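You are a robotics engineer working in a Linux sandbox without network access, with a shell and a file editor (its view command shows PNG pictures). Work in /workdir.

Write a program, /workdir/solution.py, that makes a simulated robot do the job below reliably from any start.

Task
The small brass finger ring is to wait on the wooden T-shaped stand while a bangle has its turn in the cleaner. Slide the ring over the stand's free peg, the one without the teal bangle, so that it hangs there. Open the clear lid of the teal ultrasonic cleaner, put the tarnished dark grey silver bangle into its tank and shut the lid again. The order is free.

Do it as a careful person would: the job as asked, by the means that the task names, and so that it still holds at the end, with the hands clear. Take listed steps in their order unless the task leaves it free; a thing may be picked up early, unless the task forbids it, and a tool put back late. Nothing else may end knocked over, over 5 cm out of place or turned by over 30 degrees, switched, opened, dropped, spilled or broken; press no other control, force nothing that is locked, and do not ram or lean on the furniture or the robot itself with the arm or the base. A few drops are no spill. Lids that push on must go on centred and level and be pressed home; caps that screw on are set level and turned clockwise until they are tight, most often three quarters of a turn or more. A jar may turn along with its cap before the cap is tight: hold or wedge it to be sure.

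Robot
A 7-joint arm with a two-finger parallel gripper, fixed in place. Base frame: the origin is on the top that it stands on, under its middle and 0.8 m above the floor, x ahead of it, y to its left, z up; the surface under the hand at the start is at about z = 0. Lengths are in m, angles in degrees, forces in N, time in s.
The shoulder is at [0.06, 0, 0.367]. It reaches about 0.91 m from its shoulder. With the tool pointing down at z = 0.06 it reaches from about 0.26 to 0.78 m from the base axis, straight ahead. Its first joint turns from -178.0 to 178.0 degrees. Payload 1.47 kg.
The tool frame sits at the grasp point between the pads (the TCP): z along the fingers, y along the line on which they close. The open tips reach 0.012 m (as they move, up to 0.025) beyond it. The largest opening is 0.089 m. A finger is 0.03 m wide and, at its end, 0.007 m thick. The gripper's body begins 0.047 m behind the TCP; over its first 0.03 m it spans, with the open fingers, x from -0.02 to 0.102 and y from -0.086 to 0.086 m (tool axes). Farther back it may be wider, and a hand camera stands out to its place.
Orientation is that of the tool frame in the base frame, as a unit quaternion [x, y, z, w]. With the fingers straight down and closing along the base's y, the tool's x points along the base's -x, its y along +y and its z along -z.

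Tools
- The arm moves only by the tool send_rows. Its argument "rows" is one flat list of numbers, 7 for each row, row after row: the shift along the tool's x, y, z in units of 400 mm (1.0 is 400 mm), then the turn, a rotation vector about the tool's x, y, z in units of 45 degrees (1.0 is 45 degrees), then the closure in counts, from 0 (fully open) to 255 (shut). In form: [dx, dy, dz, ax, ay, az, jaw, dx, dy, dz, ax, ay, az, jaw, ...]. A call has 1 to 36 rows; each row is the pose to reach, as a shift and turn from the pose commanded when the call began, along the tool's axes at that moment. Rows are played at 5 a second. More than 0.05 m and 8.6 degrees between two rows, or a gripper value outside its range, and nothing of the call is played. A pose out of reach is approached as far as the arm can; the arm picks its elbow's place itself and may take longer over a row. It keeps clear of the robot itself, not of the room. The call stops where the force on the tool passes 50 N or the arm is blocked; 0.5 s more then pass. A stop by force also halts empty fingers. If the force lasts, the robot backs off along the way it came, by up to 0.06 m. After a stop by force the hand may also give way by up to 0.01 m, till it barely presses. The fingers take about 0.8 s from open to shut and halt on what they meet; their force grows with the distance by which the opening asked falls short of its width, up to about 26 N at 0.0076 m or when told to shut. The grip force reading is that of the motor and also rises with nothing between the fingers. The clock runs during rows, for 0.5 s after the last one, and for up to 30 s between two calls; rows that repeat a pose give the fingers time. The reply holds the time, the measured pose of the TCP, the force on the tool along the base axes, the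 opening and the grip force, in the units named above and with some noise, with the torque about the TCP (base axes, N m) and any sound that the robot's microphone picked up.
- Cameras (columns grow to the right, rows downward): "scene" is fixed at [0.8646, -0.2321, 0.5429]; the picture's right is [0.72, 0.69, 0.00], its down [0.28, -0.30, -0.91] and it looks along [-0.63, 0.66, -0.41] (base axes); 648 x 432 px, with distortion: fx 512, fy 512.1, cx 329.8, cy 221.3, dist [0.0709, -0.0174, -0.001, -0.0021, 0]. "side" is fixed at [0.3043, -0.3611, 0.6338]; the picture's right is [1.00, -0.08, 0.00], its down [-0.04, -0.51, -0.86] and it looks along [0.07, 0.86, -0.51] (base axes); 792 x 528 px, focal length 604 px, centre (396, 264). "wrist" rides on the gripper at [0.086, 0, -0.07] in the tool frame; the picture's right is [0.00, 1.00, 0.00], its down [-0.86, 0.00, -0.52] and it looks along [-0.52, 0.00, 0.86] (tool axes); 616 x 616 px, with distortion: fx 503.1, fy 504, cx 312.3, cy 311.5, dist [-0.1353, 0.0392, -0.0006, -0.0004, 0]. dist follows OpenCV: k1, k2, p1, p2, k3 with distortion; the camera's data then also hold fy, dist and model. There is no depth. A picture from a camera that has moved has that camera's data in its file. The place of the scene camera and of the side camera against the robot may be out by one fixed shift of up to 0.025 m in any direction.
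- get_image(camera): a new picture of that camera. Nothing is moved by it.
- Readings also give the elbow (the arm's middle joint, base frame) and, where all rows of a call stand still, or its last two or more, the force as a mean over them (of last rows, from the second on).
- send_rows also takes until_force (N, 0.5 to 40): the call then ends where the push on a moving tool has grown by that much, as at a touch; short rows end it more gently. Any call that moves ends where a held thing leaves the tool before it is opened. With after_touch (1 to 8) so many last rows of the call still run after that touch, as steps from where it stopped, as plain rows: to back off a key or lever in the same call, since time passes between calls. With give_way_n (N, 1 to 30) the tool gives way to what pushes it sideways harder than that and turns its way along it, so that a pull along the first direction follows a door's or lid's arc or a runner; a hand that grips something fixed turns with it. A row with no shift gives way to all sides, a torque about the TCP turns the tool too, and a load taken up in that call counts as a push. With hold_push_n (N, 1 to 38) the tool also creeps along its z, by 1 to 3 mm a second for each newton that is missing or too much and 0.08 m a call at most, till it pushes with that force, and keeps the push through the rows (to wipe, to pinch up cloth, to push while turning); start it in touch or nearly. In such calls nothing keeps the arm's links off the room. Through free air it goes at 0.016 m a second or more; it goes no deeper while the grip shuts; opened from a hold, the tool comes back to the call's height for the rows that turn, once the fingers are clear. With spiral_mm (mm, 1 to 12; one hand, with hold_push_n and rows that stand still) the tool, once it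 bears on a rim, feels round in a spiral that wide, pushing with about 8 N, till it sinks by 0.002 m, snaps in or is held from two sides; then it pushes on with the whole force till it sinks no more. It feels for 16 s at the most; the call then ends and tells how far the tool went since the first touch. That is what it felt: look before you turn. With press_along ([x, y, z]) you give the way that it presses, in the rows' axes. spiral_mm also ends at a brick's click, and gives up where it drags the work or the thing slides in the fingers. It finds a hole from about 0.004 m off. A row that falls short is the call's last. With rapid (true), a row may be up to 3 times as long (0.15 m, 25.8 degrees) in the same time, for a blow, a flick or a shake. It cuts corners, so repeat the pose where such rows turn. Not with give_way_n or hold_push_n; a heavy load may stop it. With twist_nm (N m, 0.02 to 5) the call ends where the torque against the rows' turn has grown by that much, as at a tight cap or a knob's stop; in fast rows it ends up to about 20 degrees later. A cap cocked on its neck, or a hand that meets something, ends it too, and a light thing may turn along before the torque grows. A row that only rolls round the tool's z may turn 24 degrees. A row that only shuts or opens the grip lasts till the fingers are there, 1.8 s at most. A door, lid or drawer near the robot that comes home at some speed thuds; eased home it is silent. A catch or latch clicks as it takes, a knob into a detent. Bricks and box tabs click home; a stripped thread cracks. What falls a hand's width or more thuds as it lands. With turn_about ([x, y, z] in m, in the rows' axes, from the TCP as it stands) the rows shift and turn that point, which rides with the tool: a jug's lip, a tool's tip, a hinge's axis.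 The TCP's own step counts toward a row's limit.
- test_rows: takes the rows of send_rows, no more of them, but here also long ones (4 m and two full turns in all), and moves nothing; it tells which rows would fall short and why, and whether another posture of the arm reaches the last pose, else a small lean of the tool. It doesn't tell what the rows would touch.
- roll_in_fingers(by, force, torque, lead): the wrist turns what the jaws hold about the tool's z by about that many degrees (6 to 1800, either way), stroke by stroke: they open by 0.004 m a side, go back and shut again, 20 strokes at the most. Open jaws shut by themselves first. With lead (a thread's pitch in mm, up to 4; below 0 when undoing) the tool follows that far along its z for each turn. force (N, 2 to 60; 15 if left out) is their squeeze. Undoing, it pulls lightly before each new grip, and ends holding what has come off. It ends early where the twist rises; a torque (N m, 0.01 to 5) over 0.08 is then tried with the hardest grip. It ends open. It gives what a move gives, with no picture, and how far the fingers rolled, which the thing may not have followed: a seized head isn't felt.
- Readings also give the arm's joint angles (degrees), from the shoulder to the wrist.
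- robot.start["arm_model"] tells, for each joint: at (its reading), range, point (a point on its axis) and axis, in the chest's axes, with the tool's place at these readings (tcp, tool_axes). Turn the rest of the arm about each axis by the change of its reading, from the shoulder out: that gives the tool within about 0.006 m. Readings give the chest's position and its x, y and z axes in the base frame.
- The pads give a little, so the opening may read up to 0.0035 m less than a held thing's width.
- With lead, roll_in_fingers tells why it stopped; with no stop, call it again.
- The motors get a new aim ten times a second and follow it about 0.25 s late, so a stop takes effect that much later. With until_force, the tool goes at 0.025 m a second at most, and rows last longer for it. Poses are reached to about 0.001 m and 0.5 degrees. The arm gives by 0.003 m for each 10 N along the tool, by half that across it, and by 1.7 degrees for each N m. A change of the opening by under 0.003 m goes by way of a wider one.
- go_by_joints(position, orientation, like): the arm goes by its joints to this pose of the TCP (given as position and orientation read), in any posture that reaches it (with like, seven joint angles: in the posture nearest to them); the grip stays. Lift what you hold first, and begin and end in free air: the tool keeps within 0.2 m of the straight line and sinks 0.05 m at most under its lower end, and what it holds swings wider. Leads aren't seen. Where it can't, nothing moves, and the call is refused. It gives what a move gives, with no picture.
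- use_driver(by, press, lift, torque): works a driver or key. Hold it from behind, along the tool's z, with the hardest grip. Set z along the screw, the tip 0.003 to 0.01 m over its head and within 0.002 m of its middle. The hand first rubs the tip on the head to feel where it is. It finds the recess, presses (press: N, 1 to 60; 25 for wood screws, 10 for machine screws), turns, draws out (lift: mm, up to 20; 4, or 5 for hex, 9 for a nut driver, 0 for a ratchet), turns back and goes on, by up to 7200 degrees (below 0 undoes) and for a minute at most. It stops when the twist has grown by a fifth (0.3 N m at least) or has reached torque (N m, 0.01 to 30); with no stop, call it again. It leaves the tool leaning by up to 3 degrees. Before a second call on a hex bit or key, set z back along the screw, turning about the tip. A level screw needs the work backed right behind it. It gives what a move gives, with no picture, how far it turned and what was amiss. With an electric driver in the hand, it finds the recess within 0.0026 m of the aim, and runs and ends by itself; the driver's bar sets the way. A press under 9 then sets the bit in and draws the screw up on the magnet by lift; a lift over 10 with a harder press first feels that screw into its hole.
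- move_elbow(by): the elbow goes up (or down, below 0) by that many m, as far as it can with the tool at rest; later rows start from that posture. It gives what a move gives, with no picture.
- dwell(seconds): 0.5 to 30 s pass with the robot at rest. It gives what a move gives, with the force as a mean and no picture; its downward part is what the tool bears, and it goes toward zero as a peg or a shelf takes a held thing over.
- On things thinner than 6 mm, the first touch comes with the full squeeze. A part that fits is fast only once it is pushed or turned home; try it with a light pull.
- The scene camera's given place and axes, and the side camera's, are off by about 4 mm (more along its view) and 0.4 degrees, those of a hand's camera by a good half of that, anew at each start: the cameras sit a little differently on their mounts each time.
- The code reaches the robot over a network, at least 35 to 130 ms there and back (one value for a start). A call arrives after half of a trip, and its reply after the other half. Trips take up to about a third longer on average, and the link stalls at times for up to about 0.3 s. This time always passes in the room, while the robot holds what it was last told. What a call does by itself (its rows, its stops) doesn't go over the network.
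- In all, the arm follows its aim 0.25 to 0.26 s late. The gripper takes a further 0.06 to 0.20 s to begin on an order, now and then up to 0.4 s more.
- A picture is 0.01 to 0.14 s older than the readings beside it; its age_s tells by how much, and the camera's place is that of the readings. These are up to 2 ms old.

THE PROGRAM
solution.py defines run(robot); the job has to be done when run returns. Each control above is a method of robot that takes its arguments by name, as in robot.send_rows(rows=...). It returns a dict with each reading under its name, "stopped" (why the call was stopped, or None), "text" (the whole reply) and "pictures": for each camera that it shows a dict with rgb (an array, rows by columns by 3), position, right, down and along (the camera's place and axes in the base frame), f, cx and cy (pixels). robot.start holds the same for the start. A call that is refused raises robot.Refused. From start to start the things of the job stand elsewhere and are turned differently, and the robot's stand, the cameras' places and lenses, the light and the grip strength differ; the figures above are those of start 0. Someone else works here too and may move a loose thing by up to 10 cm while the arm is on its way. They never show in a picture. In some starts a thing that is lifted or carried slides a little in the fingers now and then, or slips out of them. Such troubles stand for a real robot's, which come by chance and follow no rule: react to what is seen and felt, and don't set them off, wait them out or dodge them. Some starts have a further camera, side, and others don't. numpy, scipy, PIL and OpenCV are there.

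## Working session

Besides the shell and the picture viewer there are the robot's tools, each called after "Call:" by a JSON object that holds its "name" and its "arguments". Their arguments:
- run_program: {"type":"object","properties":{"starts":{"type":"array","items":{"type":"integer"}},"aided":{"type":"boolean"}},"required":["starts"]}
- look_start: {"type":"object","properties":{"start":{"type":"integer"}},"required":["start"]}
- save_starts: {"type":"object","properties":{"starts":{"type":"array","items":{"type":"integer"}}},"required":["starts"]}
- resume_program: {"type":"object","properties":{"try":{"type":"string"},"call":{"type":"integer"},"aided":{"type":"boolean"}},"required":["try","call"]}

Start 0 reads:
time: 0.0
position: [0.3785, 0.1398, 0.4458]
orientation: [0.0, 1.0, 0.0, 0.0]
wrist_force: [0.3, -0.5, -0.5]
torque: [0.0, 0.02, -0.01]
finger_gap: 0.0886
grip_force: 0.0
joint angles: [73.5, -33.5, -36.1, 120.9, -19.0, 87.4, -136.9]
elbow: [0.0563, -0.1304, 0.6345]
chest position: [-0.0001, 0.0001, 0.367]
chest axes: [[1.0, 0.0, 0.0], [0.0, 1.0, 0.0], [0.0, 0.0, 1.0]]
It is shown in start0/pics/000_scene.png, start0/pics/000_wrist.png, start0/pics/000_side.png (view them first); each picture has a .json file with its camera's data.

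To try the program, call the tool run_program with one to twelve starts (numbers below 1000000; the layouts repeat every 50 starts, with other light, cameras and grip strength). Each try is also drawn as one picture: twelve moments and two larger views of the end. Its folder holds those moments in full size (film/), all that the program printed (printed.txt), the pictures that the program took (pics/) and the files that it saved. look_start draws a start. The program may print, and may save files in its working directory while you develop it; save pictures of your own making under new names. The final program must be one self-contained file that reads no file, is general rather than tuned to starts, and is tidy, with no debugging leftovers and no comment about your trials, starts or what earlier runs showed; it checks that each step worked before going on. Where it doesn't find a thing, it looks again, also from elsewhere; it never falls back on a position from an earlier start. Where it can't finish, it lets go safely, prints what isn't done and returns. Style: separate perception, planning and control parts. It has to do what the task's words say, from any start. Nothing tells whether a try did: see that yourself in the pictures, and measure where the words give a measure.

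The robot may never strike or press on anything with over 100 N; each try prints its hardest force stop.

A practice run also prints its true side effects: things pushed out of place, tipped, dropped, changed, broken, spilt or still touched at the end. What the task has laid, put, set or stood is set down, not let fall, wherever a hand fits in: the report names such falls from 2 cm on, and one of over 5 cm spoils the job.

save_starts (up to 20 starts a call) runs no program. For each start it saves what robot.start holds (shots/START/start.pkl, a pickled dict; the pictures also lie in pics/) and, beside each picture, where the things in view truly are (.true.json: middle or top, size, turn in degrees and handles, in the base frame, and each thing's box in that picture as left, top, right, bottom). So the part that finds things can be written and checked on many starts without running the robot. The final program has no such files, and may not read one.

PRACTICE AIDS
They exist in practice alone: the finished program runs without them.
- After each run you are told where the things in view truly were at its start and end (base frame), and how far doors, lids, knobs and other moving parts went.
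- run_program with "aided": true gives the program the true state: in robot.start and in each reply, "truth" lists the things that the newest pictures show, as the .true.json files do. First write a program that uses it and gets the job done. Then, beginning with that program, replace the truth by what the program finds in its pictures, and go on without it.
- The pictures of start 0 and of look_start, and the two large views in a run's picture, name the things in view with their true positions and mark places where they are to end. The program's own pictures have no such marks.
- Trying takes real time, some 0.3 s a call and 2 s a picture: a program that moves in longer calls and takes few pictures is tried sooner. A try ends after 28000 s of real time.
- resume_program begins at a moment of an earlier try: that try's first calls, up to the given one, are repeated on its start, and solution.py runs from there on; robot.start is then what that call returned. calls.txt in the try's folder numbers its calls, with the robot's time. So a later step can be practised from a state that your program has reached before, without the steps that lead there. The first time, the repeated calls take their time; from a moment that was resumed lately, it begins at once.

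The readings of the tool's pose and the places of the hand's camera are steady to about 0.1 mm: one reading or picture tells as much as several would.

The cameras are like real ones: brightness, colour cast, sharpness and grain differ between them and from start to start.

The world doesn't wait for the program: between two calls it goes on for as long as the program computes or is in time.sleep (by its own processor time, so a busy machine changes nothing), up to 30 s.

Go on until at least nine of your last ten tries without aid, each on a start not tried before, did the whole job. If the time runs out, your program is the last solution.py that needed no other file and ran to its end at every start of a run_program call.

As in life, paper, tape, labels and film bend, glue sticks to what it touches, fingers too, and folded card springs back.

```bash
cd /workdir; ls -laR . | head -50; cat start0/pics/*.json; nproc; free -g; python -V; pip list 2>/dev/null
```

```text
.:
total 16
drwxr-xr-x  4 agent agent 4096 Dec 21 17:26 .
drwxr-xr-x 22 root  root  4096 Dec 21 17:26 ..
drwxr-xr-x  2 agent agent 4096 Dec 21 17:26 pics
drwxr-xr-x  3 agent agent 4096 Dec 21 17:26 start0

./pics:
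total 8
drwxr-xr-x 2 agent agent 4096 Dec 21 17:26 .
drwxr-xr-x 4 agent agent 4096 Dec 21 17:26 ..

./start0:
total 12
drwxr-xr-x 3 agent agent 4096 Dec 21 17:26 .
drwxr-xr-x 4 agent agent 4096 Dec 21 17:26 ..
drwxr-xr-x 2 agent agent 4096 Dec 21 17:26 pics

./start0/pics:
total 1312
drwxr-xr-x 2 agent agent   4096 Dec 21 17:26 .
drwxr-xr-x 3 agent agent   4096 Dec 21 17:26 ..
-rw-r--r-- 1 agent agent    274 Jan  1  1970 000_scene.json
-rw-r--r-- 1 agent agent 369254 Jan  1  1970 000_scene.png
-rw-r--r-- 1 agent agent    196 Jan  1  1970 000_side.json
-rw-r--r-- 1 agent agent 517369 Jan  1  1970 000_side.png
-rw-r--r-- 1 agent agent    276 Jan  1  1970 000_wrist.json
-rw-r--r-- 1 agent agent 429344 Jan  1  1970 000_wrist.png
{"position": [0.8646, -0.2321, 0.5429], "right": [0.7239, 0.6899, 0.0], "down": [0.2814, -0.2952, -0.9131], "along": [-0.63, 0.6609, -0.4078], "f": 512.0, "cx": 329.8, "cy": 221.3, "fy": 512.1, "dist": [0.0709, -0.0174, -0.001, -0.0021, 0], "model": "radial", "age_s": 0.04}{"position": [0.3043, -0.3611, 0.6338], "right": [0.997, -0.0775, 0.0], "down": [-0.0395, -0.5087, -0.86], "along": [0.0666, 0.8575, -0.5102], "f": 604.3, "cx": 396.0, "cy": 264.0, "age_s": 0.039}{"position": [0.292, 0.1406, 0.5164], "right": [-0.0007, 1.0, -0.0009], "down": [0.8562, 0.0011, 0.5166], "along": [0.5166, -0.0004, -0.8562], "f": 503.1, "cx": 312.3, "cy": 311.5, "fy": 504.0, "dist": [-0.1353, 0.0392, -0.0006, -0.0004, 0], "model": "radial", "age_s": 0.045}2
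               total        used        free      shared  buff/cache   available
Mem:               3           0           3           0           0           3
Swap:              0           0           0
Python 3.13.15
```

View /workdir/start0/pics/000_scene.png

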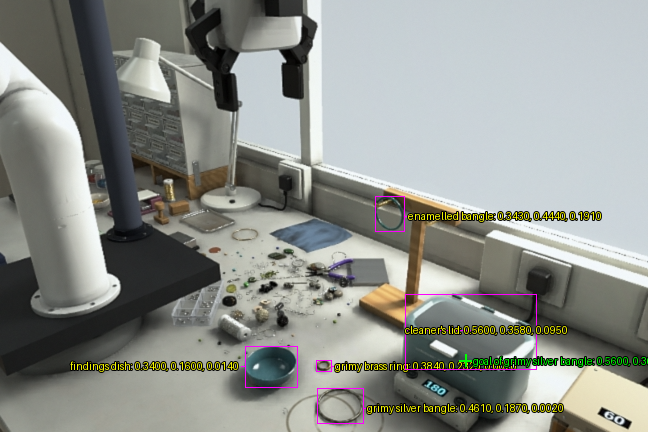

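View /workdir/start0/pics/000_wrist.png

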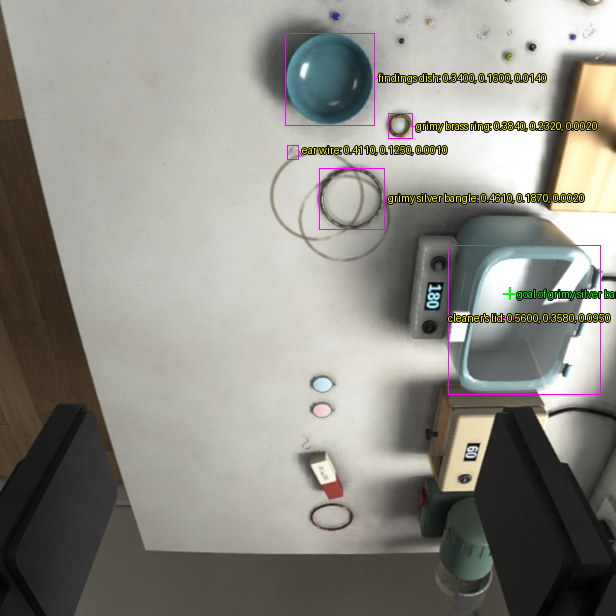

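View /workdir/start0/pics/000_side.png

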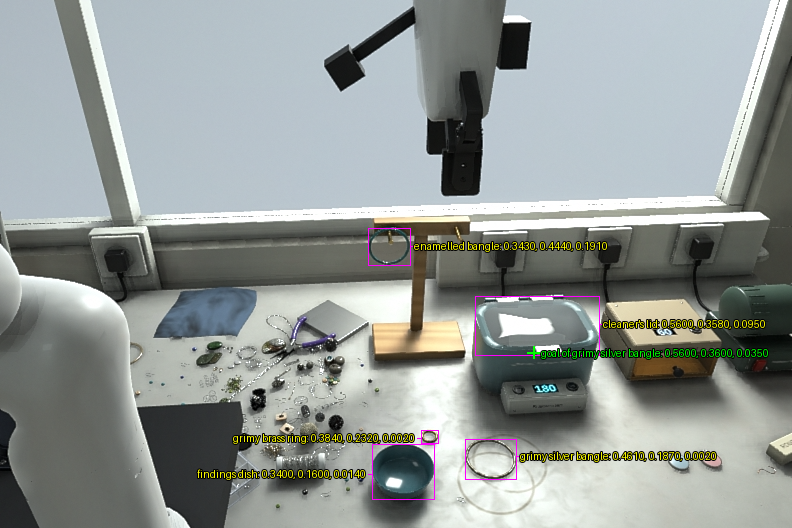

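Call:
{"name": "save_starts", "arguments": {"starts": [0,1,2,3,4,5,6,7,8,9,10,11,12,13,14,15,16,17,18,19]}}

```text
shots/0: start.pkl, pics/000_scene.true.json, pics/000_wrist.true.json, pics/000_side.true.json
shots/1: start.pkl, pics/000_scene.true.json, pics/000_wrist.true.json, pics/000_side.true.json
shots/2: start.pkl, pics/000_scene.true.json, pics/000_wrist.true.json, pics/000_side.true.json
shots/3: start.pkl, pics/000_scene.true.json, pics/000_wrist.true.json, pics/000_side.true.json
shots/4: start.pkl, pics/000_scene.true.json, pics/000_wrist.true.json, pics/000_side.true.json
shots/5: start.pkl, pics/000_scene.true.json, pics/000_wrist.true.json, pics/000_side.true.json
shots/6: start.pkl, pics/000_scene.true.json, pics/000_wrist.true.json, pics/000_side.true.json
shots/7: start.pkl, pics/000_scene.true.json, pics/000_wrist.true.json, pics/000_side.true.json
shots/8: start.pkl, pics/000_scene.true.json, pics/000_wrist.true.json, pics/000_side.true.json
shots/9: start.pkl, pics/000_scene.true.json, pics/000_wrist.true.json, pics/000_side.true.json
shots/10: start.pkl, pics/000_scene.true.json, pics/000_wrist.true.json, pics/000_side.true.json
shots/11: start.pkl, pics/000_scene.true.json, pics/000_wrist.true.json, pics/000_side.true.json
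shots/12: start.pkl, pics/000_scene.true.json, pics/000_wrist.true.json, pics/000_side.true.json
shots/13: start.pkl, pics/000_scene.true.json, pics/000_wrist.true.json, pics/000_side.true.json
shots/14: start.pkl, pics/000_scene.true.json, pics/000_wrist.true.json, pics/000_side.true.json
shots/15: start.pkl, pics/000_scene.true.json, pics/000_wrist.true.json, pics/000_side.true.json
shots/16: start.pkl, pics/000_scene.true.json, pics/000_wrist.true.json, pics/000_side.true.json
shots/17: start.pkl, pics/000_scene.true.json, pics/000_wrist.true.json, pics/000_side.true.json
shots/18: start.pkl, pics/000_scene.true.json, pics/000_wrist.true.json, pics/000_side.true.json
shots/19: start.pkl, pics/000_scene.true.json, pics/000_wrist.true.json, pics/000_side.true.json
```

Call:
{"name": "save_starts", "arguments": {"starts": [20,21,22,23,24,25,26,27,28,29,30,31,32,33,34]}}

```text
shots/20: start.pkl, pics/000_scene.true.json, pics/000_wrist.true.json, pics/000_side.true.json
shots/21: start.pkl, pics/000_scene.true.json, pics/000_wrist.true.json, pics/000_side.true.json
shots/22: start.pkl, pics/000_scene.true.json, pics/000_wrist.true.json, pics/000_side.true.json
shots/23: start.pkl, pics/000_scene.true.json, pics/000_wrist.true.json, pics/000_side.true.json
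shots/24: start.pkl, pics/000_scene.true.json, pics/000_wrist.true.json, pics/000_side.true.json
shots/25: start.pkl, pics/000_scene.true.json, pics/000_wrist.true.json, pics/000_side.true.json
shots/26: start.pkl, pics/000_scene.true.json, pics/000_wrist.true.json, pics/000_side.true.json
shots/27: start.pkl, pics/000_scene.true.json, pics/000_wrist.true.json, pics/000_side.true.json
shots/28: start.pkl, pics/000_scene.true.json, pics/000_wrist.true.json, pics/000_side.true.json
shots/29: start.pkl, pics/000_scene.true.json, pics/000_wrist.true.json, pics/000_side.true.json
shots/30: start.pkl, pics/000_scene.true.json, pics/000_wrist.true.json, pics/000_side.true.json
shots/31: start.pkl, pics/000_scene.true.json, pics/000_wrist.true.json, pics/000_side.true.json
shots/32: start.pkl, pics/000_scene.true.json, pics/000_wrist.true.json, pics/000_side.true.json
shots/33: start.pkl, pics/000_scene.true.json, pics/000_wrist.true.json, pics/000_side.true.json
shots/34: start.pkl, pics/000_scene.true.json, pics/000_wrist.true.json, pics/000_side.true.json
```

```bash
cd /workdir; cat > tab.py <<'E'
import pickle,json,glob,numpy as np
for i in range(35):
    s=pickle.load(open(f'shots/{i}/start.pkl','rb'))
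    T={}
    for f in glob.glob(f'shots/{i}/pics/*.true.json'):
        for t in json.load(open(f))['things']: T[t['name']]=t
    print(i,list(s['pictures']),s['position'],s['orientation'],s['joint angles'])
    for n,t in T.items():
        if n in('ear wire',): continue
        print('    ',n,{k:v for k,v in t.items() if k not in('name','box','moves','now')})
E
python tab.py
```

```text
0 ['scene', 'wrist', 'side'] [0.3785, 0.1398, 0.4458] [0.0, 1.0, 0.0, 0.0] [73.5, -33.5, -36.1, 120.9, -19.0, 87.4, -136.9]
     grimy brass ring {'centre': [0.384, 0.232, 0.002], 'size': [0.025, 0.025, 0.006], 'yaw': 72.0, 'tilt': 0, 'foot_top_z': [-0.001, 0.005]}
     right peg of the stand {'top': [0.447, 0.43, 0.215], 'size': [0.006, 0.04], 'yaw': 0.0}
     cleaner's lid {'centre': [0.56, 0.358, 0.095], 'handles': [[0.56, 0.289, 0.095]], 'axis': [-1.0, 0.0, 0.0], 'pivot': [0.56, 0.424, 0.095], 'shut_open': [0.0, 100.0]}
     grimy silver bangle {'centre': [0.461, 0.187, 0.002], 'size': [0.069, 0.069, 0.006], 'yaw': -96.0, 'tilt': 0, 'foot_top_z': [-0.001, 0.005]}
     cleaner's tank {'top': [0.56, 0.36, 0.035], 'size': [0.12, 0.076], 'yaw': 0.0}
     enamelled bangle {'centre': [0.343, 0.444, 0.191], 'size': [0.066, 0.066, 0.006], 'yaw': 0.0, 'tilt': 90, 'foot_top_z': [0.155, 0.226]}
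     findings dish {'centre': [0.34, 0.16, 0.014], 'size': [0.08, 0.078, 0.027], 'yaw': 0.0, 'tilt': 0, 'foot_top_z': [0.0, 0.027]}
1 ['scene', 'wrist', 'side'] [0.1009, 0.3429, 0.4095] [0.0, 1.0, 0.0, 0.0] [71.1, -26.6, 9.7, 128.3, 4.4, 78.0, -101.2]
     grimy brass ring {'centre': [0.545, 0.119, 0.002], 'size': [0.025, 0.025, 0.006], 'yaw': -71.0, 'tilt': 0, 'foot_top_z': [-0.001, 0.005]}
     right peg of the stand {'top': [0.447, 0.43, 0.215], 'size': [0.006, 0.04], 'yaw': 0.0}
     cleaner's lid {'centre': [0.56, 0.358, 0.095], 'handles': [[0.56, 0.289, 0.095]], 'axis': [-1.0, 0.0, 0.0], 'pivot': [0.56, 0.424, 0.095], 'shut_open': [0.0, 100.0]}
     grimy silver bangle {'centre': [0.661, 0.091, 0.002], 'size': [0.069, 0.069, 0.006], 'yaw': 91.0, 'tilt': 0, 'foot_top_z': [-0.001, 0.005]}
     cleaner's tank {'top': [0.56, 0.36, 0.035], 'size': [0.12, 0.076], 'yaw': 0.0}
     enamelled bangle {'centre': [0.343, 0.444, 0.191], 'size': [0.066, 0.066, 0.006], 'yaw': 0.0, 'tilt': 90, 'foot_top_z': [0.155, 0.226]}
     engraved barrel bead {'centre': [0.136, 0.339, 0.005], 'size': [0.01, 0.01, 0.019], 'yaw': 99.0, 'tilt': 90, 'foot_top_z': [0.0, 0.01]}
     large crystal bead {'centre': [0.06, 0.331, 0.005], 'size': [0.01, 0.01, 0.01], 'yaw': 70.0, 'tilt': 0, 'foot_top_z': [0.0, 0.01]}
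     zigzag tube bead {'centre': [0.133, 0.325, 0.004], 'size': [0.009, 0.009, 0.01], 'yaw': 71.0, 'tilt': 90, 'foot_top_z': [0.0, 0.009]}
     striped glass pendant {'centre': [0.089, 0.322, 0.004], 'size': [0.019, 0.017, 0.008], 'yaw': 8.0, 'tilt': 0, 'foot_top_z': [0.0, 0.008]}
     twisted glass bead {'centre': [0.098, 0.299, 0.005], 'size': [0.01, 0.01, 0.015], 'yaw': 162.0, 'tilt': 90, 'foot_top_z': [0.0, 0.01]}
     small crystal bead {'centre': [0.084, 0.358, 0.003], 'size': [0.006, 0.006, 0.006], 'yaw': -109.0, 'tilt': 0, 'foot_top_z': [0.0, 0.006]}
     small wooden bead {'centre': [0.092, 0.347, 0.002], 'size': [0.005, 0.005, 0.003], 'yaw': 0.0, 'tilt': 0, 'foot_top_z': [0.0, 0.003]}
2 ['scene', 'wrist', 'side'] [0.3245, 0.1952, 0.4664] [0.0, 1.0, 0.0, 0.0] [51.5, -29.0, -10.9, 120.6, -5.3, 87.9, -137.8]
     grimy brass ring {'centre': [0.27, 0.056, 0.002], 'size': [0.025, 0.025, 0.006], 'yaw': -96.0, 'tilt': 0, 'foot_top_z': [-0.001, 0.005]}
     right peg of the stand {'top': [0.397, 0.43, 0.215], 'size': [0.006, 0.04], 'yaw': 0.0}
     cleaner's lid {'centre': [0.51, 0.358, 0.095], 'handles': [[0.51, 0.289, 0.095]], 'axis': [-1.0, 0.0, 0.0], 'pivot': [0.51, 0.424, 0.095], 'shut_open': [0.0, 100.0]}
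     grimy silver bangle {'centre': [0.484, 0.05, 0.002], 'size': [0.069, 0.069, 0.006], 'yaw': 17.0, 'tilt': 0, 'foot_top_z': [-0.001, 0.005]}
     cleaner's tank {'top': [0.51, 0.36, 0.035], 'size': [0.12, 0.076], 'yaw': 0.0}
     enamelled bangle {'centre': [0.293, 0.444, 0.191], 'size': [0.066, 0.066, 0.006], 'yaw': 0.0, 'tilt': 90, 'foot_top_z': [0.155, 0.226]}
3 ['scene', 'wrist', 'side'] [0.2036, 0.3942, 0.3652] [0.0, 1.0, 0.0, 0.0] [62.7, -10.9, 6.7, 122.2, 1.4, 68.7, -111.2]
     grimy brass ring {'centre': [0.575, 0.049, 0.002], 'size': [0.025, 0.025, 0.006], 'yaw': 104.0, 'tilt': 0, 'foot_top_z': [-0.001, 0.005]}
     right peg of the stand {'top': [0.397, 0.43, 0.215], 'size': [0.006, 0.04], 'yaw': 0.0}
     cleaner's lid {'centre': [0.51, 0.358, 0.095], 'handles': [[0.51, 0.289, 0.095]], 'axis': [-1.0, 0.0, 0.0], 'pivot': [0.51, 0.424, 0.095], 'shut_open': [0.0, 100.0]}
     grimy silver bangle {'centre': [0.502, -0.023, 0.002], 'size': [0.069, 0.069, 0.006], 'yaw': -99.0, 'tilt': 0, 'foot_top_z': [-0.001, 0.005]}
     cleaner's tank {'top': [0.51, 0.36, 0.035], 'size': [0.12, 0.076], 'yaw': 0.0}
     enamelled bangle {'centre': [0.293, 0.444, 0.191], 'size': [0.066, 0.066, 0.006], 'yaw': 0.0, 'tilt': 90, 'foot_top_z': [0.155, 0.226]}
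     display stand {'centre': [0.343, 0.44, 0.114], 'size': [0.15, 0.085, 0.224], 'yaw': 0.0, 'tilt': 1, 'foot_top_z': [0.0, 0.228]}
     amber resin bead {'centre': [0.194, 0.436, 0.012], 'size': [0.022, 0.022, 0.025], 'yaw': 0.0, 'tilt': 0, 'foot_top_z': [0.0, 0.025]}
     whole cowrie shell {'centre': [0.209, 0.403, 0.005], 'size': [0.022, 0.017, 0.011], 'yaw': -89.0, 'tilt': 9, 'foot_top_z': [-0.002, 0.013]}
     ground-open cowrie shell {'centre': [0.191, 0.404, 0.005], 'size': [0.022, 0.017, 0.011], 'yaw': -96.0, 'tilt': 9, 'foot_top_z': [-0.002, 0.013]}
     pliers handle {'centre': [0.166, 0.447, 0.01], 'axis': [-0.09, -0.09, 0.99], 'pivot': [0.127, 0.44, 0.005], 'shut_open': [0.0, 26.0]}
     spiral bead {'centre': [0.161, 0.394, 0.006], 'size': [0.012, 0.012, 0.012], 'yaw': -3.0, 'tilt': 28, 'foot_top_z': [-0.003, 0.015]}
     spiral bead earring {'centre': [0.149, 0.392, 0.006], 'size': [0.017, 0.015, 0.012], 'yaw': 0.0, 'tilt': 4, 'foot_top_z': [-0.001, 0.013]}
     head pin {'centre': [0.181, 0.391, 0.001], 'size': [0.003, 0.031, 0.001], 'yaw': 0.0, 'tilt': 15, 'foot_top_z': [0.0, 0.003]}
     small wooden bead {'centre': [0.194, 0.354, 0.003], 'size': [0.006, 0.006, 0.003], 'yaw': -8.0, 'tilt': 90, 'foot_top_z': [0.0, 0.006]}
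4 ['scene', 'wrist', 'side'] [0.137, 0.3792, 0.4506] [0.0, 1.0, 0.0, 0.0] [70.0, -17.7, 7.1, 114.5, 2.2, 83.1, -103.5]
     grimy brass ring {'centre': [0.317, 0.087, 0.002], 'size': [0.025, 0.025, 0.006], 'yaw': -86.0, 'tilt': 0, 'foot_top_z': [-0.001, 0.005]}
     right peg of the stand {'top': [0.447, 0.43, 0.215], 'size': [0.006, 0.04], 'yaw': 0.0}
     cleaner's lid {'centre': [0.56, 0.358, 0.095], 'handles': [[0.56, 0.289, 0.095]], 'axis': [-1.0, 0.0, 0.0], 'pivot': [0.56, 0.424, 0.095], 'shut_open': [0.0, 100.0]}
     grimy silver bangle {'centre': [0.427, -0.021, 0.002], 'size': [0.069, 0.069, 0.006], 'yaw': -73.0, 'tilt': 0, 'foot_top_z': [-0.001, 0.005]}
     cleaner's tank {'top': [0.56, 0.36, 0.035], 'size': [0.12, 0.076], 'yaw': 0.0}
     enamelled bangle {'centre': [0.343, 0.444, 0.191], 'size': [0.066, 0.066, 0.006], 'yaw': 0.0, 'tilt': 90, 'foot_top_z': [0.155, 0.226]}
     engraved barrel bead {'centre': [0.136, 0.339, 0.005], 'size': [0.01, 0.01, 0.019], 'yaw': 99.0, 'tilt': 90, 'foot_top_z': [0.0, 0.01]}
     wire hoop {'centre': [0.122, 0.411, 0.002], 'size': [0.024, 0.021, 0.001], 'yaw': 65.0, 'tilt': 7, 'foot_top_z': [0.0, 0.004]}
     spiral bead earring {'centre': [0.199, 0.392, 0.006], 'size': [0.017, 0.015, 0.012], 'yaw': 0.0, 'tilt': 4, 'foot_top_z': [-0.001, 0.013]}
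     abalone shell {'centre': [0.154, 0.457, 0.008], 'size': [0.026, 0.023, 0.005], 'yaw': 0.0, 'tilt': 6, 'foot_top_z': [0.004, 0.013]}
     brooch needle {'centre': [0.17, 0.383, 0.002], 'axis': [0.71, -0.71, 0.0], 'pivot': [0.159, 0.372, 0.002], 'shut_open': [0.0, 120.0]}
     zigzag tube bead {'centre': [0.145, 0.322, 0.004], 'size': [0.009, 0.009, 0.01], 'yaw': -173.0, 'tilt': 90, 'foot_top_z': [0.0, 0.009]}
5 ['scene', 'wrist', 'side'] [0.3499, 0.1717, 0.3775] [0.0, 1.0, 0.0, 0.0] [60.1, -30.6, -23.9, 134.4, -12.4, 74.4, -137.4]
     grimy brass ring {'centre': [0.58, 0.084, 0.002], 'size': [0.025, 0.025, 0.006], 'yaw': -144.0, 'tilt': 0, 'foot_top_z': [-0.001, 0.005]}
     right peg of the stand {'top': [0.397, 0.43, 0.215], 'size': [0.006, 0.04], 'yaw': 0.0}
     cleaner's lid {'centre': [0.51, 0.358, 0.095], 'handles': [[0.51, 0.289, 0.095]], 'axis': [-1.0, 0.0, 0.0], 'pivot': [0.51, 0.424, 0.095], 'shut_open': [0.0, 100.0]}
     grimy silver bangle {'centre': [0.431, 0.057, 0.002], 'size': [0.069, 0.069, 0.006], 'yaw': 170.0, 'tilt': 0, 'foot_top_z': [-0.001, 0.005]}
     cleaner's tank {'top': [0.51, 0.36, 0.035], 'size': [0.12, 0.076], 'yaw': 0.0}
     enamelled bangle {'centre': [0.293, 0.444, 0.191], 'size': [0.066, 0.066, 0.006], 'yaw': 0.0, 'tilt': 90, 'foot_top_z': [0.155, 0.226]}
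     findings dish {'centre': [0.29, 0.16, 0.014], 'size': [0.08, 0.078, 0.027], 'yaw': 0.0, 'tilt': 0, 'foot_top_z': [0.0, 0.027]}
     cleaner's time key {'centre': [0.47, 0.28, 0.035], 'handles': [[0.47, 0.28, 0.037]], 'axis': [0.0, 0.0, -1.0], 'shut_open': [0.0, 0.002]}
     small wooden bead {'centre': [0.256, 0.227, 0.002], 'size': [0.005, 0.005, 0.003], 'yaw': 155.0, 'tilt': 0, 'foot_top_z': [0.0, 0.003]}
     beaded ball {'centre': [0.204, 0.26, 0.011], 'size': [0.022, 0.022, 0.022], 'yaw': 32.0, 'tilt': 75, 'foot_top_z': [-0.005, 0.027]}
     cleaner's start key {'centre': [0.55, 0.28, 0.035], 'handles': [[0.55, 0.28, 0.037]], 'axis': [0.0, 0.0, -1.0], 'shut_open': [0.0, 0.002]}
     display stand {'centre': [0.343, 0.44, 0.114], 'size': [0.15, 0.085, 0.224], 'yaw': 0.0, 'tilt': 1, 'foot_top_z': [0.0, 0.228]}
     silver thread spool {'centre': [0.159, 0.187, 0.012], 'size': [0.025, 0.025, 0.062], 'yaw': -178.0, 'tilt': 90, 'foot_top_z': [0.0, 0.025]}
     crochet bead {'centre': [0.166, 0.244, 0.013], 'size': [0.025, 0.025, 0.025], 'yaw': 8.0, 'tilt': 42, 'foot_top_z': [-0.008, 0.034]}
6 ['scene', 'wrist', 'side'] [0.3264, 0.3439, 0.4696] [0.0, 1.0, 0.0, 0.0] [42.3, -8.0, 9.0, 102.2, 1.3, 85.8, -128.9]
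     grimy brass ring {'centre': [0.685, 0.081, 0.002], 'size': [0.025, 0.025, 0.006], 'yaw': -27.0, 'tilt': 0, 'foot_top_z': [-0.001, 0.005]}
     right peg of the stand {'top': [0.497, 0.43, 0.215], 'size': [0.006, 0.04], 'yaw': 0.0}
     cleaner's lid {'centre': [0.61, 0.358, 0.095], 'handles': [[0.61, 0.289, 0.095]], 'axis': [-1.0, 0.0, 0.0], 'pivot': [0.61, 0.424, 0.095], 'shut_open': [0.0, 100.0]}
     grimy silver bangle {'centre': [0.813, 0.239, 0.002], 'size': [0.069, 0.069, 0.006], 'yaw': 100.0, 'tilt': 0, 'foot_top_z': [-0.001, 0.005]}
     cleaner's tank {'top': [0.61, 0.36, 0.035], 'size': [0.12, 0.076], 'yaw': 0.0}
     enamelled bangle {'centre': [0.393, 0.444, 0.191], 'size': [0.066, 0.066, 0.006], 'yaw': 0.0, 'tilt': 90, 'foot_top_z': [0.155, 0.226]}
     display stand {'centre': [0.443, 0.44, 0.114], 'size': [0.15, 0.085, 0.224], 'yaw': 0.0, 'tilt': 1, 'foot_top_z': [0.0, 0.228]}
7 ['scene', 'wrist', 'side'] [0.3884, -0.0548, 0.3762] [0.0, 1.0, 0.0, 0.0] [67.7, -58.8, -51.2, 131.8, -41.9, 93.0, -147.9]
     grimy brass ring {'centre': [0.602, 0.113, 0.002], 'size': [0.025, 0.025, 0.006], 'yaw': -177.0, 'tilt': 0, 'foot_top_z': [-0.001, 0.005]}
     right peg of the stand {'top': [0.447, 0.43, 0.215], 'size': [0.006, 0.04], 'yaw': 0.0}
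     cleaner's lid {'centre': [0.56, 0.358, 0.095], 'handles': [[0.56, 0.289, 0.095]], 'axis': [-1.0, 0.0, 0.0], 'pivot': [0.56, 0.424, 0.095], 'shut_open': [0.0, 100.0]}
     grimy silver bangle {'centre': [0.399, 0.285, 0.002], 'size': [0.069, 0.069, 0.006], 'yaw': 135.0, 'tilt': 0, 'foot_top_z': [-0.001, 0.005]}
     cleaner's tank {'top': [0.56, 0.36, 0.035], 'size': [0.12, 0.076], 'yaw': 0.0}
     findings dish {'centre': [0.34, 0.16, 0.014], 'size': [0.08, 0.078, 0.027], 'yaw': 0.0, 'tilt': 0, 'foot_top_z': [0.0, 0.027]}
     small glass bead {'centre': [0.286, 0.166, 0.002], 'size': [0.007, 0.007, 0.005], 'yaw': 168.0, 'tilt': 0, 'foot_top_z': [0.0, 0.005]}
8 ['scene', 'wrist', 'side'] [0.0987, 0.3964, 0.4079] [0.0, 1.0, 0.0, 0.0] [77.8, -15.8, 5.8, 119.8, 1.6, 75.9, -97.0]
     grimy brass ring {'centre': [0.439, 0.167, 0.002], 'size': [0.025, 0.025, 0.006], 'yaw': 11.0, 'tilt': 0, 'foot_top_z': [-0.001, 0.005]}
     right peg of the stand {'top': [0.397, 0.43, 0.215], 'size': [0.006, 0.04], 'yaw': 0.0}
     cleaner's lid {'centre': [0.51, 0.358, 0.095], 'handles': [[0.51, 0.289, 0.095]], 'axis': [-1.0, 0.0, 0.0], 'pivot': [0.51, 0.424, 0.095], 'shut_open': [0.0, 100.0]}
     grimy silver bangle {'centre': [0.589, 0.096, 0.002], 'size': [0.069, 0.069, 0.006], 'yaw': 92.0, 'tilt': 0, 'foot_top_z': [-0.001, 0.005]}
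     cleaner's tank {'top': [0.51, 0.36, 0.035], 'size': [0.12, 0.076], 'yaw': 0.0}
     enamelled bangle {'centre': [0.293, 0.444, 0.191], 'size': [0.066, 0.066, 0.006], 'yaw': 0.0, 'tilt': 90, 'foot_top_z': [0.155, 0.226]}
     abalone shell {'centre': [0.104, 0.457, 0.008], 'size': [0.026, 0.023, 0.005], 'yaw': 0.0, 'tilt': 6, 'foot_top_z': [0.004, 0.013]}
     engraved barrel bead {'centre': [0.114, 0.356, 0.006], 'size': [0.011, 0.012, 0.02], 'yaw': -65.0, 'tilt': 90, 'foot_top_z': [0.0, 0.012]}
     spiral bead earring {'centre': [0.149, 0.392, 0.006], 'size': [0.017, 0.015, 0.012], 'yaw': 0.0, 'tilt': 4, 'foot_top_z': [-0.001, 0.013]}
     wire hoop {'centre': [0.072, 0.411, 0.002], 'size': [0.024, 0.021, 0.001], 'yaw': 65.0, 'tilt': 7, 'foot_top_z': [0.0, 0.004]}
     brooch needle {'centre': [0.13, 0.408, 0.002], 'axis': [-0.42, 0.91, 0.0], 'pivot': [0.141, 0.413, 0.002], 'shut_open': [0.0, 120.0]}
     spiral bead {'centre': [0.161, 0.394, 0.006], 'size': [0.012, 0.012, 0.012], 'yaw': -3.0, 'tilt': 28, 'foot_top_z': [-0.003, 0.015]}
     pliers handle {'centre': [0.166, 0.447, 0.01], 'axis': [-0.09, -0.09, 0.99], 'pivot': [0.127, 0.44, 0.005], 'shut_open': [0.0, 26.0]}
9 ['scene', 'wrist', 'side'] [0.3863, -0.0665, 0.3924] [0.0, 1.0, 0.0, 0.0] [62.2, -54.4, -49.0, 129.8, -37.9, 92.1, -153.2]
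     grimy brass ring {'centre': [0.726, 0.233, 0.002], 'size': [0.025, 0.025, 0.006], 'yaw': 82.0, 'tilt': 0, 'foot_top_z': [-0.001, 0.005]}
     right peg of the stand {'top': [0.497, 0.43, 0.215], 'size': [0.006, 0.04], 'yaw': 0.0}
     cleaner's lid {'centre': [0.61, 0.358, 0.095], 'handles': [[0.61, 0.289, 0.095]], 'axis': [-1.0, 0.0, 0.0], 'pivot': [0.61, 0.424, 0.095], 'shut_open': [0.0, 100.0]}
     grimy silver bangle {'centre': [0.682, 0.13, 0.002], 'size': [0.069, 0.069, 0.006], 'yaw': -161.0, 'tilt': 0, 'foot_top_z': [-0.001, 0.005]}
     cleaner's tank {'top': [0.61, 0.36, 0.035], 'size': [0.12, 0.076], 'yaw': 0.0}
     findings dish {'centre': [0.39, 0.16, 0.014], 'size': [0.08, 0.078, 0.027], 'yaw': 0.0, 'tilt': 0, 'foot_top_z': [0.0, 0.027]}
10 ['scene', 'wrist', 'side'] [0.3778, -0.0147, 0.363] [0.0, 1.0, 0.0, 0.0] [70.5, -59.4, -49.8, 136.1, -41.2, 91.0, -141.5]
     grimy brass ring {'centre': [0.68, 0.238, 0.002], 'size': [0.025, 0.025, 0.006], 'yaw': -144.0, 'tilt': 0, 'foot_top_z': [-0.001, 0.005]}
     right peg of the stand {'top': [0.447, 0.43, 0.215], 'size': [0.006, 0.04], 'yaw': 0.0}
     cleaner's lid {'centre': [0.56, 0.358, 0.095], 'handles': [[0.56, 0.289, 0.095]], 'axis': [-1.0, 0.0, 0.0], 'pivot': [0.56, 0.424, 0.095], 'shut_open': [0.0, 100.0]}
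< truncated lines 115-254 >
...yaw': -96.0, 'tilt': 9, 'foot_top_z': [-0.002, 0.013]}
24 ['scene', 'wrist', 'side'] [0.39, 0.2489, 0.4397] [0.0, 1.0, 0.0, 0.0] [43.8, -12.7, -5.9, 111.8, -1.3, 80.9, -141.8]
     grimy brass ring {'centre': [0.435, 0.058, 0.002], 'size': [0.025, 0.025, 0.006], 'yaw': 47.0, 'tilt': 0, 'foot_top_z': [-0.001, 0.005]}
     right peg of the stand {'top': [0.397, 0.43, 0.215], 'size': [0.006, 0.04], 'yaw': 0.0}
     cleaner's lid {'centre': [0.51, 0.358, 0.095], 'handles': [[0.51, 0.289, 0.095]], 'axis': [-1.0, 0.0, 0.0], 'pivot': [0.51, 0.424, 0.095], 'shut_open': [0.0, 100.0]}
     grimy silver bangle {'centre': [0.444, -0.043, 0.002], 'size': [0.069, 0.069, 0.006], 'yaw': -50.0, 'tilt': 0, 'foot_top_z': [-0.001, 0.005]}
     cleaner's tank {'top': [0.51, 0.36, 0.035], 'size': [0.12, 0.076], 'yaw': 0.0}
     enamelled bangle {'centre': [0.293, 0.444, 0.191], 'size': [0.066, 0.066, 0.006], 'yaw': 0.0, 'tilt': 90, 'foot_top_z': [0.155, 0.226]}
     cleaner's time key {'centre': [0.47, 0.28, 0.035], 'handles': [[0.47, 0.28, 0.037]], 'axis': [0.0, 0.0, -1.0], 'shut_open': [0.0, 0.002]}
     display stand {'centre': [0.343, 0.44, 0.114], 'size': [0.15, 0.085, 0.224], 'yaw': 0.0, 'tilt': 1, 'foot_top_z': [0.0, 0.228]}
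     ultrasonic cleaner {'centre': [0.51, 0.341, 0.046], 'size': [0.174, 0.158, 0.092], 'yaw': 0.0, 'tilt': 0, 'foot_top_z': [0.0, 0.092]}
     cleaner's start key {'centre': [0.55, 0.28, 0.035], 'handles': [[0.55, 0.28, 0.037]], 'axis': [0.0, 0.0, -1.0], 'shut_open': [0.0, 0.002]}
     findings dish {'centre': [0.29, 0.16, 0.014], 'size': [0.08, 0.078, 0.027], 'yaw': 0.0, 'tilt': 0, 'foot_top_z': [0.0, 0.027]}
25 ['scene', 'wrist', 'side'] [0.3973, 0.087, 0.3704] [0.001, 1.0, 0.0, 0.0] [84.9, -48.3, -51.7, 131.4, -36.1, 84.7, -131.3]
     grimy brass ring {'centre': [0.656, 0.22, 0.002], 'size': [0.025, 0.025, 0.006], 'yaw': -113.0, 'tilt': 0, 'foot_top_z': [-0.001, 0.005]}
     right peg of the stand {'top': [0.497, 0.43, 0.215], 'size': [0.006, 0.04], 'yaw': 0.0}
     cleaner's lid {'centre': [0.61, 0.358, 0.095], 'handles': [[0.61, 0.289, 0.095]], 'axis': [-1.0, 0.0, 0.0], 'pivot': [0.61, 0.424, 0.095], 'shut_open': [0.0, 100.0]}
     grimy silver bangle {'centre': [0.618, 0.005, 0.002], 'size': [0.069, 0.069, 0.006], 'yaw': 35.0, 'tilt': 0, 'foot_top_z': [-0.001, 0.005]}
     cleaner's tank {'top': [0.61, 0.36, 0.035], 'size': [0.12, 0.076], 'yaw': 0.0}
     findings dish {'centre': [0.39, 0.16, 0.014], 'size': [0.08, 0.078, 0.027], 'yaw': 0.0, 'tilt': 0, 'foot_top_z': [0.0, 0.027]}
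     small glass bead {'centre': [0.336, 0.166, 0.002], 'size': [0.007, 0.007, 0.005], 'yaw': 168.0, 'tilt': 0, 'foot_top_z': [0.0, 0.005]}
     small wooden bead {'centre': [0.356, 0.227, 0.002], 'size': [0.005, 0.005, 0.003], 'yaw': 155.0, 'tilt': 0, 'foot_top_z': [0.0, 0.003]}
     silver thread spool {'centre': [0.259, 0.187, 0.012], 'size': [0.025, 0.025, 0.062], 'yaw': -178.0, 'tilt': 90, 'foot_top_z': [0.0, 0.025]}
     enamelled bangle {'centre': [0.393, 0.444, 0.191], 'size': [0.066, 0.066, 0.006], 'yaw': 0.0, 'tilt': 90, 'foot_top_z': [0.155, 0.226]}
     wire hoop {'centre': [0.296, 0.214, 0.0], 'size': [0.025, 0.021, 0.001], 'yaw': 138.0, 'tilt': 0, 'foot_top_z': [0.0, 0.001]}
26 ['scene', 'wrist', 'side'] [0.3949, 0.2605, 0.4424] [0.0, 1.0, 0.0, 0.0] [38.9, -10.5, -0.9, 109.3, -0.2, 81.3, -142.0]
     grimy brass ring {'centre': [0.644, 0.174, 0.002], 'size': [0.025, 0.025, 0.006], 'yaw': 92.0, 'tilt': 0, 'foot_top_z': [-0.001, 0.005]}
     right peg of the stand {'top': [0.497, 0.43, 0.215], 'size': [0.006, 0.04], 'yaw': 0.0}
     cleaner's lid {'centre': [0.61, 0.358, 0.095], 'handles': [[0.61, 0.289, 0.095]], 'axis': [-1.0, 0.0, 0.0], 'pivot': [0.61, 0.424, 0.095], 'shut_open': [0.0, 100.0]}
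     grimy silver bangle {'centre': [0.685, 0.112, 0.002], 'size': [0.069, 0.069, 0.006], 'yaw': -141.0, 'tilt': 0, 'foot_top_z': [-0.001, 0.005]}
     cleaner's tank {'top': [0.61, 0.36, 0.035], 'size': [0.12, 0.076], 'yaw': 0.0}
     enamelled bangle {'centre': [0.393, 0.444, 0.191], 'size': [0.066, 0.066, 0.006], 'yaw': 0.0, 'tilt': 90, 'foot_top_z': [0.155, 0.226]}
     display stand {'centre': [0.443, 0.44, 0.114], 'size': [0.15, 0.085, 0.224], 'yaw': 0.0, 'tilt': 1, 'foot_top_z': [0.0, 0.228]}
     beaded ball {'centre': [0.304, 0.26, 0.011], 'size': [0.022, 0.022, 0.022], 'yaw': 32.0, 'tilt': 75, 'foot_top_z': [-0.005, 0.027]}
     findings dish {'centre': [0.39, 0.16, 0.014], 'size': [0.08, 0.078, 0.027], 'yaw': 0.0, 'tilt': 0, 'foot_top_z': [0.0, 0.027]}
     small wooden bead {'centre': [0.339, 0.253, 0.002], 'size': [0.005, 0.005, 0.003], 'yaw': 104.0, 'tilt': 0, 'foot_top_z': [0.0, 0.003]}
     cleaner's time key {'centre': [0.57, 0.28, 0.035], 'handles': [[0.57, 0.28, 0.037]], 'axis': [0.0, 0.0, -1.0], 'shut_open': [0.0, 0.002]}
     small glass bead {'centre': [0.366, 0.332, 0.002], 'size': [0.007, 0.007, 0.005], 'yaw': -21.0, 'tilt': 0, 'foot_top_z': [0.0, 0.005]}
     crochet bead {'centre': [0.266, 0.244, 0.013], 'size': [0.025, 0.025, 0.025], 'yaw': 8.0, 'tilt': 42, 'foot_top_z': [-0.008, 0.034]}
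27 ['scene', 'wrist', 'side'] [0.4157, 0.1586, 0.4544] [0.0, 1.0, 0.0, 0.0] [82.2, -26.6, -44.9, 112.7, -18.5, 87.1, -138.5]
     grimy brass ring {'centre': [0.508, 0.043, 0.002], 'size': [0.025, 0.025, 0.006], 'yaw': 72.0, 'tilt': 0, 'foot_top_z': [-0.001, 0.005]}
     right peg of the stand {'top': [0.447, 0.43, 0.215], 'size': [0.006, 0.04], 'yaw': 0.0}
     cleaner's lid {'centre': [0.56, 0.358, 0.095], 'handles': [[0.56, 0.289, 0.095]], 'axis': [-1.0, 0.0, 0.0], 'pivot': [0.56, 0.424, 0.095], 'shut_open': [0.0, 100.0]}
     grimy silver bangle {'centre': [0.49, 0.127, 0.002], 'size': [0.069, 0.069, 0.006], 'yaw': 78.0, 'tilt': 0, 'foot_top_z': [-0.001, 0.005]}
     cleaner's tank {'top': [0.56, 0.36, 0.035], 'size': [0.12, 0.076], 'yaw': 0.0}
     enamelled bangle {'centre': [0.343, 0.444, 0.191], 'size': [0.066, 0.066, 0.006], 'yaw': 0.0, 'tilt': 90, 'foot_top_z': [0.155, 0.226]}
     cleaner's time key {'centre': [0.52, 0.28, 0.035], 'handles': [[0.52, 0.28, 0.037]], 'axis': [0.0, 0.0, -1.0], 'shut_open': [0.0, 0.002]}
28 ['scene', 'wrist', 'side'] [0.3313, 0.1505, 0.4088] [0.0, 1.0, 0.0, 0.0] [52.5, -35.2, -17.5, 133.4, -10.1, 80.7, -140.3]
     grimy brass ring {'centre': [0.656, 0.08, 0.002], 'size': [0.025, 0.025, 0.006], 'yaw': 126.0, 'tilt': 0, 'foot_top_z': [-0.001, 0.005]}
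     right peg of the stand {'top': [0.497, 0.43, 0.215], 'size': [0.006, 0.04], 'yaw': 0.0}
     cleaner's lid {'centre': [0.61, 0.358, 0.095], 'handles': [[0.61, 0.289, 0.095]], 'axis': [-1.0, 0.0, 0.0], 'pivot': [0.61, 0.424, 0.095], 'shut_open': [0.0, 100.0]}
     grimy silver bangle {'centre': [0.441, -0.009, 0.002], 'size': [0.069, 0.069, 0.006], 'yaw': -48.0, 'tilt': 0, 'foot_top_z': [-0.001, 0.005]}
     cleaner's tank {'top': [0.61, 0.36, 0.035], 'size': [0.12, 0.076], 'yaw': 0.0}
     enamelled bangle {'centre': [0.393, 0.444, 0.191], 'size': [0.066, 0.066, 0.006], 'yaw': 0.0, 'tilt': 90, 'foot_top_z': [0.155, 0.226]}
     findings dish {'centre': [0.39, 0.16, 0.014], 'size': [0.08, 0.078, 0.027], 'yaw': 0.0, 'tilt': 0, 'foot_top_z': [0.0, 0.027]}
     silver thread spool {'centre': [0.259, 0.187, 0.012], 'size': [0.025, 0.025, 0.062], 'yaw': -178.0, 'tilt': 90, 'foot_top_z': [0.0, 0.025]}
     small glass bead {'centre': [0.265, 0.151, 0.002], 'size': [0.007, 0.007, 0.005], 'yaw': -86.0, 'tilt': 0, 'foot_top_z': [0.0, 0.005]}
     small wooden bead {'centre': [0.317, 0.167, 0.002], 'size': [0.005, 0.005, 0.003], 'yaw': 80.0, 'tilt': 0, 'foot_top_z': [0.0, 0.003]}
     crochet bead {'centre': [0.266, 0.244, 0.013], 'size': [0.025, 0.025, 0.025], 'yaw': 8.0, 'tilt': 42, 'foot_top_z': [-0.008, 0.034]}
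     beaded ball {'centre': [0.304, 0.26, 0.011], 'size': [0.022, 0.022, 0.022], 'yaw': 32.0, 'tilt': 75, 'foot_top_z': [-0.005, 0.027]}
     wire hoop {'centre': [0.296, 0.214, 0.0], 'size': [0.025, 0.021, 0.001], 'yaw': 138.0, 'tilt': 0, 'foot_top_z': [0.0, 0.001]}
29 ['scene', 'wrist', 'side'] [0.3914, 0.0039, 0.3983] [0.0, 1.0, 0.0, 0.0] [74.2, -54.2, -48.3, 129.2, -37.3, 92.8, -141.2]
     grimy brass ring {'centre': [0.408, 0.074, 0.002], 'size': [0.025, 0.025, 0.006], 'yaw': -157.0, 'tilt': 0, 'foot_top_z': [-0.001, 0.005]}
     right peg of the stand {'top': [0.447, 0.43, 0.215], 'size': [0.006, 0.04], 'yaw': 0.0}
     cleaner's lid {'centre': [0.56, 0.358, 0.095], 'handles': [[0.56, 0.289, 0.095]], 'axis': [-1.0, 0.0, 0.0], 'pivot': [0.56, 0.424, 0.095], 'shut_open': [0.0, 100.0]}
     grimy silver bangle {'centre': [0.539, 0.079, 0.002], 'size': [0.069, 0.069, 0.006], 'yaw': 121.0, 'tilt': 0, 'foot_top_z': [-0.001, 0.005]}
     findings dish {'centre': [0.34, 0.16, 0.014], 'size': [0.08, 0.078, 0.027], 'yaw': 0.0, 'tilt': 0, 'foot_top_z': [0.0, 0.027]}
     small glass bead {'centre': [0.286, 0.166, 0.002], 'size': [0.007, 0.007, 0.005], 'yaw': 168.0, 'tilt': 0, 'foot_top_z': [0.0, 0.005]}
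30 ['scene', 'wrist', 'side'] [0.393, -0.0287, 0.4513] [0.0, 1.0, 0.0, 0.0] [-90.8, -59.5, 46.5, 118.7, 40.6, 106.0, 130.6]
     grimy brass ring {'centre': [0.262, 0.107, 0.002], 'size': [0.025, 0.025, 0.006], 'yaw': -123.0, 'tilt': 0, 'foot_top_z': [-0.001, 0.005]}
     right peg of the stand {'top': [0.447, 0.43, 0.215], 'size': [0.006, 0.04], 'yaw': 0.0}
     cleaner's lid {'centre': [0.56, 0.358, 0.095], 'handles': [[0.56, 0.289, 0.095]], 'axis': [-1.0, 0.0, 0.0], 'pivot': [0.56, 0.424, 0.095], 'shut_open': [0.0, 100.0]}
     grimy silver bangle {'centre': [0.556, -0.014, 0.002], 'size': [0.069, 0.069, 0.006], 'yaw': -55.0, 'tilt': 0, 'foot_top_z': [-0.001, 0.005]}
31 ['scene', 'wrist', 'side'] [0.3129, 0.4327, 0.4465] [0.0, 1.0, 0.0, 0.0] [53.4, 4.7, 6.7, 91.8, -0.5, 83.5, -119.9]
     grimy brass ring {'centre': [0.563, 0.097, 0.002], 'size': [0.025, 0.025, 0.006], 'yaw': -1.0, 'tilt': 0, 'foot_top_z': [-0.001, 0.005]}
     right peg of the stand {'top': [0.447, 0.43, 0.215], 'size': [0.006, 0.04], 'yaw': 0.0}
     cleaner's lid {'centre': [0.56, 0.358, 0.095], 'handles': [[0.56, 0.289, 0.095]], 'axis': [-1.0, 0.0, 0.0], 'pivot': [0.56, 0.424, 0.095], 'shut_open': [0.0, 100.0]}
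     grimy silver bangle {'centre': [0.389, 0.021, 0.002], 'size': [0.069, 0.069, 0.006], 'yaw': -106.0, 'tilt': 0, 'foot_top_z': [-0.001, 0.005]}
     cleaner's tank {'top': [0.56, 0.36, 0.035], 'size': [0.12, 0.076], 'yaw': 0.0}
     enamelled bangle {'centre': [0.343, 0.444, 0.191], 'size': [0.066, 0.066, 0.006], 'yaw': 0.0, 'tilt': 90, 'foot_top_z': [0.155, 0.226]}
     display stand {'centre': [0.393, 0.44, 0.114], 'size': [0.15, 0.085, 0.224], 'yaw': 0.0, 'tilt': 1, 'foot_top_z': [0.0, 0.228]}
     amber resin bead {'centre': [0.244, 0.436, 0.012], 'size': [0.022, 0.022, 0.025], 'yaw': 0.0, 'tilt': 0, 'foot_top_z': [0.0, 0.025]}
     whole cowrie shell {'centre': [0.259, 0.403, 0.005], 'size': [0.022, 0.017, 0.011], 'yaw': -89.0, 'tilt': 9, 'foot_top_z': [-0.002, 0.013]}
     small wooden bead {'centre': [0.295, 0.392, 0.002], 'size': [0.005, 0.005, 0.003], 'yaw': -152.0, 'tilt': 0, 'foot_top_z': [0.0, 0.003]}
     pliers handle {'centre': [0.216, 0.447, 0.01], 'axis': [-0.09, -0.09, 0.99], 'pivot': [0.177, 0.44, 0.005], 'shut_open': [0.0, 26.0]}
     ground-open cowrie shell {'centre': [0.252, 0.383, 0.006], 'size': [0.022, 0.017, 0.011], 'yaw': -30.0, 'tilt': 7, 'foot_top_z': [-0.001, 0.012]}
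32 ['scene', 'wrist', 'side'] [0.4296, -0.0787, 0.4009] [0.0, 1.0, -0.001, 0.001] [72.3, -52.8, -56.3, 121.1, -41.8, 93.7, -153.2]
     grimy brass ring {'centre': [0.613, 0.212, 0.002], 'size': [0.025, 0.025, 0.006], 'yaw': 9.0, 'tilt': 0, 'foot_top_z': [-0.001, 0.005]}
     right peg of the stand {'top': [0.497, 0.43, 0.215], 'size': [0.006, 0.04], 'yaw': 0.0}
     cleaner's lid {'centre': [0.61, 0.358, 0.095], 'handles': [[0.61, 0.289, 0.095]], 'axis': [-1.0, 0.0, 0.0], 'pivot': [0.61, 0.424, 0.095], 'shut_open': [0.0, 100.0]}
     grimy silver bangle {'centre': [0.47, 0.009, 0.002], 'size': [0.069, 0.069, 0.006], 'yaw': 75.0, 'tilt': 0, 'foot_top_z': [-0.001, 0.005]}
     cleaner's tank {'top': [0.61, 0.36, 0.035], 'size': [0.12, 0.076], 'yaw': 0.0}
33 ['scene', 'wrist', 'side'] [0.1664, 0.3328, 0.4299] [0.0, 1.0, 0.0, 0.0] [64.7, -25.3, 6.0, 124.3, 2.6, 81.0, -110.3]
     grimy brass ring {'centre': [0.683, 0.11, 0.002], 'size': [0.025, 0.025, 0.006], 'yaw': -58.0, 'tilt': 0, 'foot_top_z': [-0.001, 0.005]}
     right peg of the stand {'top': [0.447, 0.43, 0.215], 'size': [0.006, 0.04], 'yaw': 0.0}
     cleaner's lid {'centre': [0.56, 0.358, 0.095], 'handles': [[0.56, 0.289, 0.095]], 'axis': [-1.0, 0.0, 0.0], 'pivot': [0.56, 0.424, 0.095], 'shut_open': [0.0, 100.0]}
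     grimy silver bangle {'centre': [0.561, 0.044, 0.002], 'size': [0.069, 0.069, 0.006], 'yaw': 98.0, 'tilt': 0, 'foot_top_z': [-0.001, 0.005]}
     cleaner's tank {'top': [0.56, 0.36, 0.035], 'size': [0.12, 0.076], 'yaw': 0.0}
     enamelled bangle {'centre': [0.343, 0.444, 0.191], 'size': [0.066, 0.066, 0.006], 'yaw': 0.0, 'tilt': 90, 'foot_top_z': [0.155, 0.226]}
     engraved barrel bead {'centre': [0.136, 0.339, 0.005], 'size': [0.01, 0.01, 0.019], 'yaw': 99.0, 'tilt': 90, 'foot_top_z': [0.0, 0.01]}
     zigzag tube bead {'centre': [0.136, 0.308, 0.004], 'size': [0.009, 0.009, 0.01], 'yaw': 105.0, 'tilt': 90, 'foot_top_z': [0.0, 0.009]}
     quartz nugget bead {'centre': [0.201, 0.315, 0.005], 'size': [0.021, 0.017, 0.01], 'yaw': 0.0, 'tilt': 0, 'foot_top_z': [0.0, 0.01]}
     threaded glass bead {'centre': [0.217, 0.339, 0.005], 'axis': [0.12, -0.11, 0.99], 'pivot': [0.231, 0.336, 0.003], 'shut_open': [-152.0, 168.0]}
     glass barrel charm {'centre': [0.208, 0.293, 0.006], 'size': [0.012, 0.012, 0.022], 'yaw': -75.0, 'tilt': 90, 'foot_top_z': [0.0, 0.012]}
34 ['scene', 'wrist', 'side'] [0.321, 0.4268, 0.4513] [0.0, 1.0, 0.0, 0.0] [52.2, 4.6, 6.7, 91.1, -0.5, 84.3, -121.0]
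     grimy brass ring {'centre': [0.427, 0.04, 0.002], 'size': [0.025, 0.025, 0.006], 'yaw': 119.0, 'tilt': 0, 'foot_top_z': [-0.001, 0.005]}
     right peg of the stand {'top': [0.447, 0.43, 0.215], 'size': [0.006, 0.04], 'yaw': 0.0}
     cleaner's lid {'centre': [0.56, 0.358, 0.095], 'handles': [[0.56, 0.289, 0.095]], 'axis': [-1.0, 0.0, 0.0], 'pivot': [0.56, 0.424, 0.095], 'shut_open': [0.0, 100.0]}
     grimy silver bangle {'centre': [0.542, -0.029, 0.002], 'size': [0.069, 0.069, 0.006], 'yaw': -118.0, 'tilt': 0, 'foot_top_z': [-0.001, 0.005]}
     cleaner's tank {'top': [0.56, 0.36, 0.035], 'size': [0.12, 0.076], 'yaw': 0.0}
     enamelled bangle {'centre': [0.343, 0.444, 0.191], 'size': [0.066, 0.066, 0.006], 'yaw': 0.0, 'tilt': 90, 'foot_top_z': [0.155, 0.226]}
     display stand {'centre': [0.393, 0.44, 0.114], 'size': [0.15, 0.085, 0.224], 'yaw': 0.0, 'tilt': 1, 'foot_top_z': [0.0, 0.228]}
     amber resin bead {'centre': [0.244, 0.436, 0.012], 'size': [0.022, 0.022, 0.025], 'yaw': 0.0, 'tilt': 0, 'foot_top_z': [0.0, 0.025]}
```

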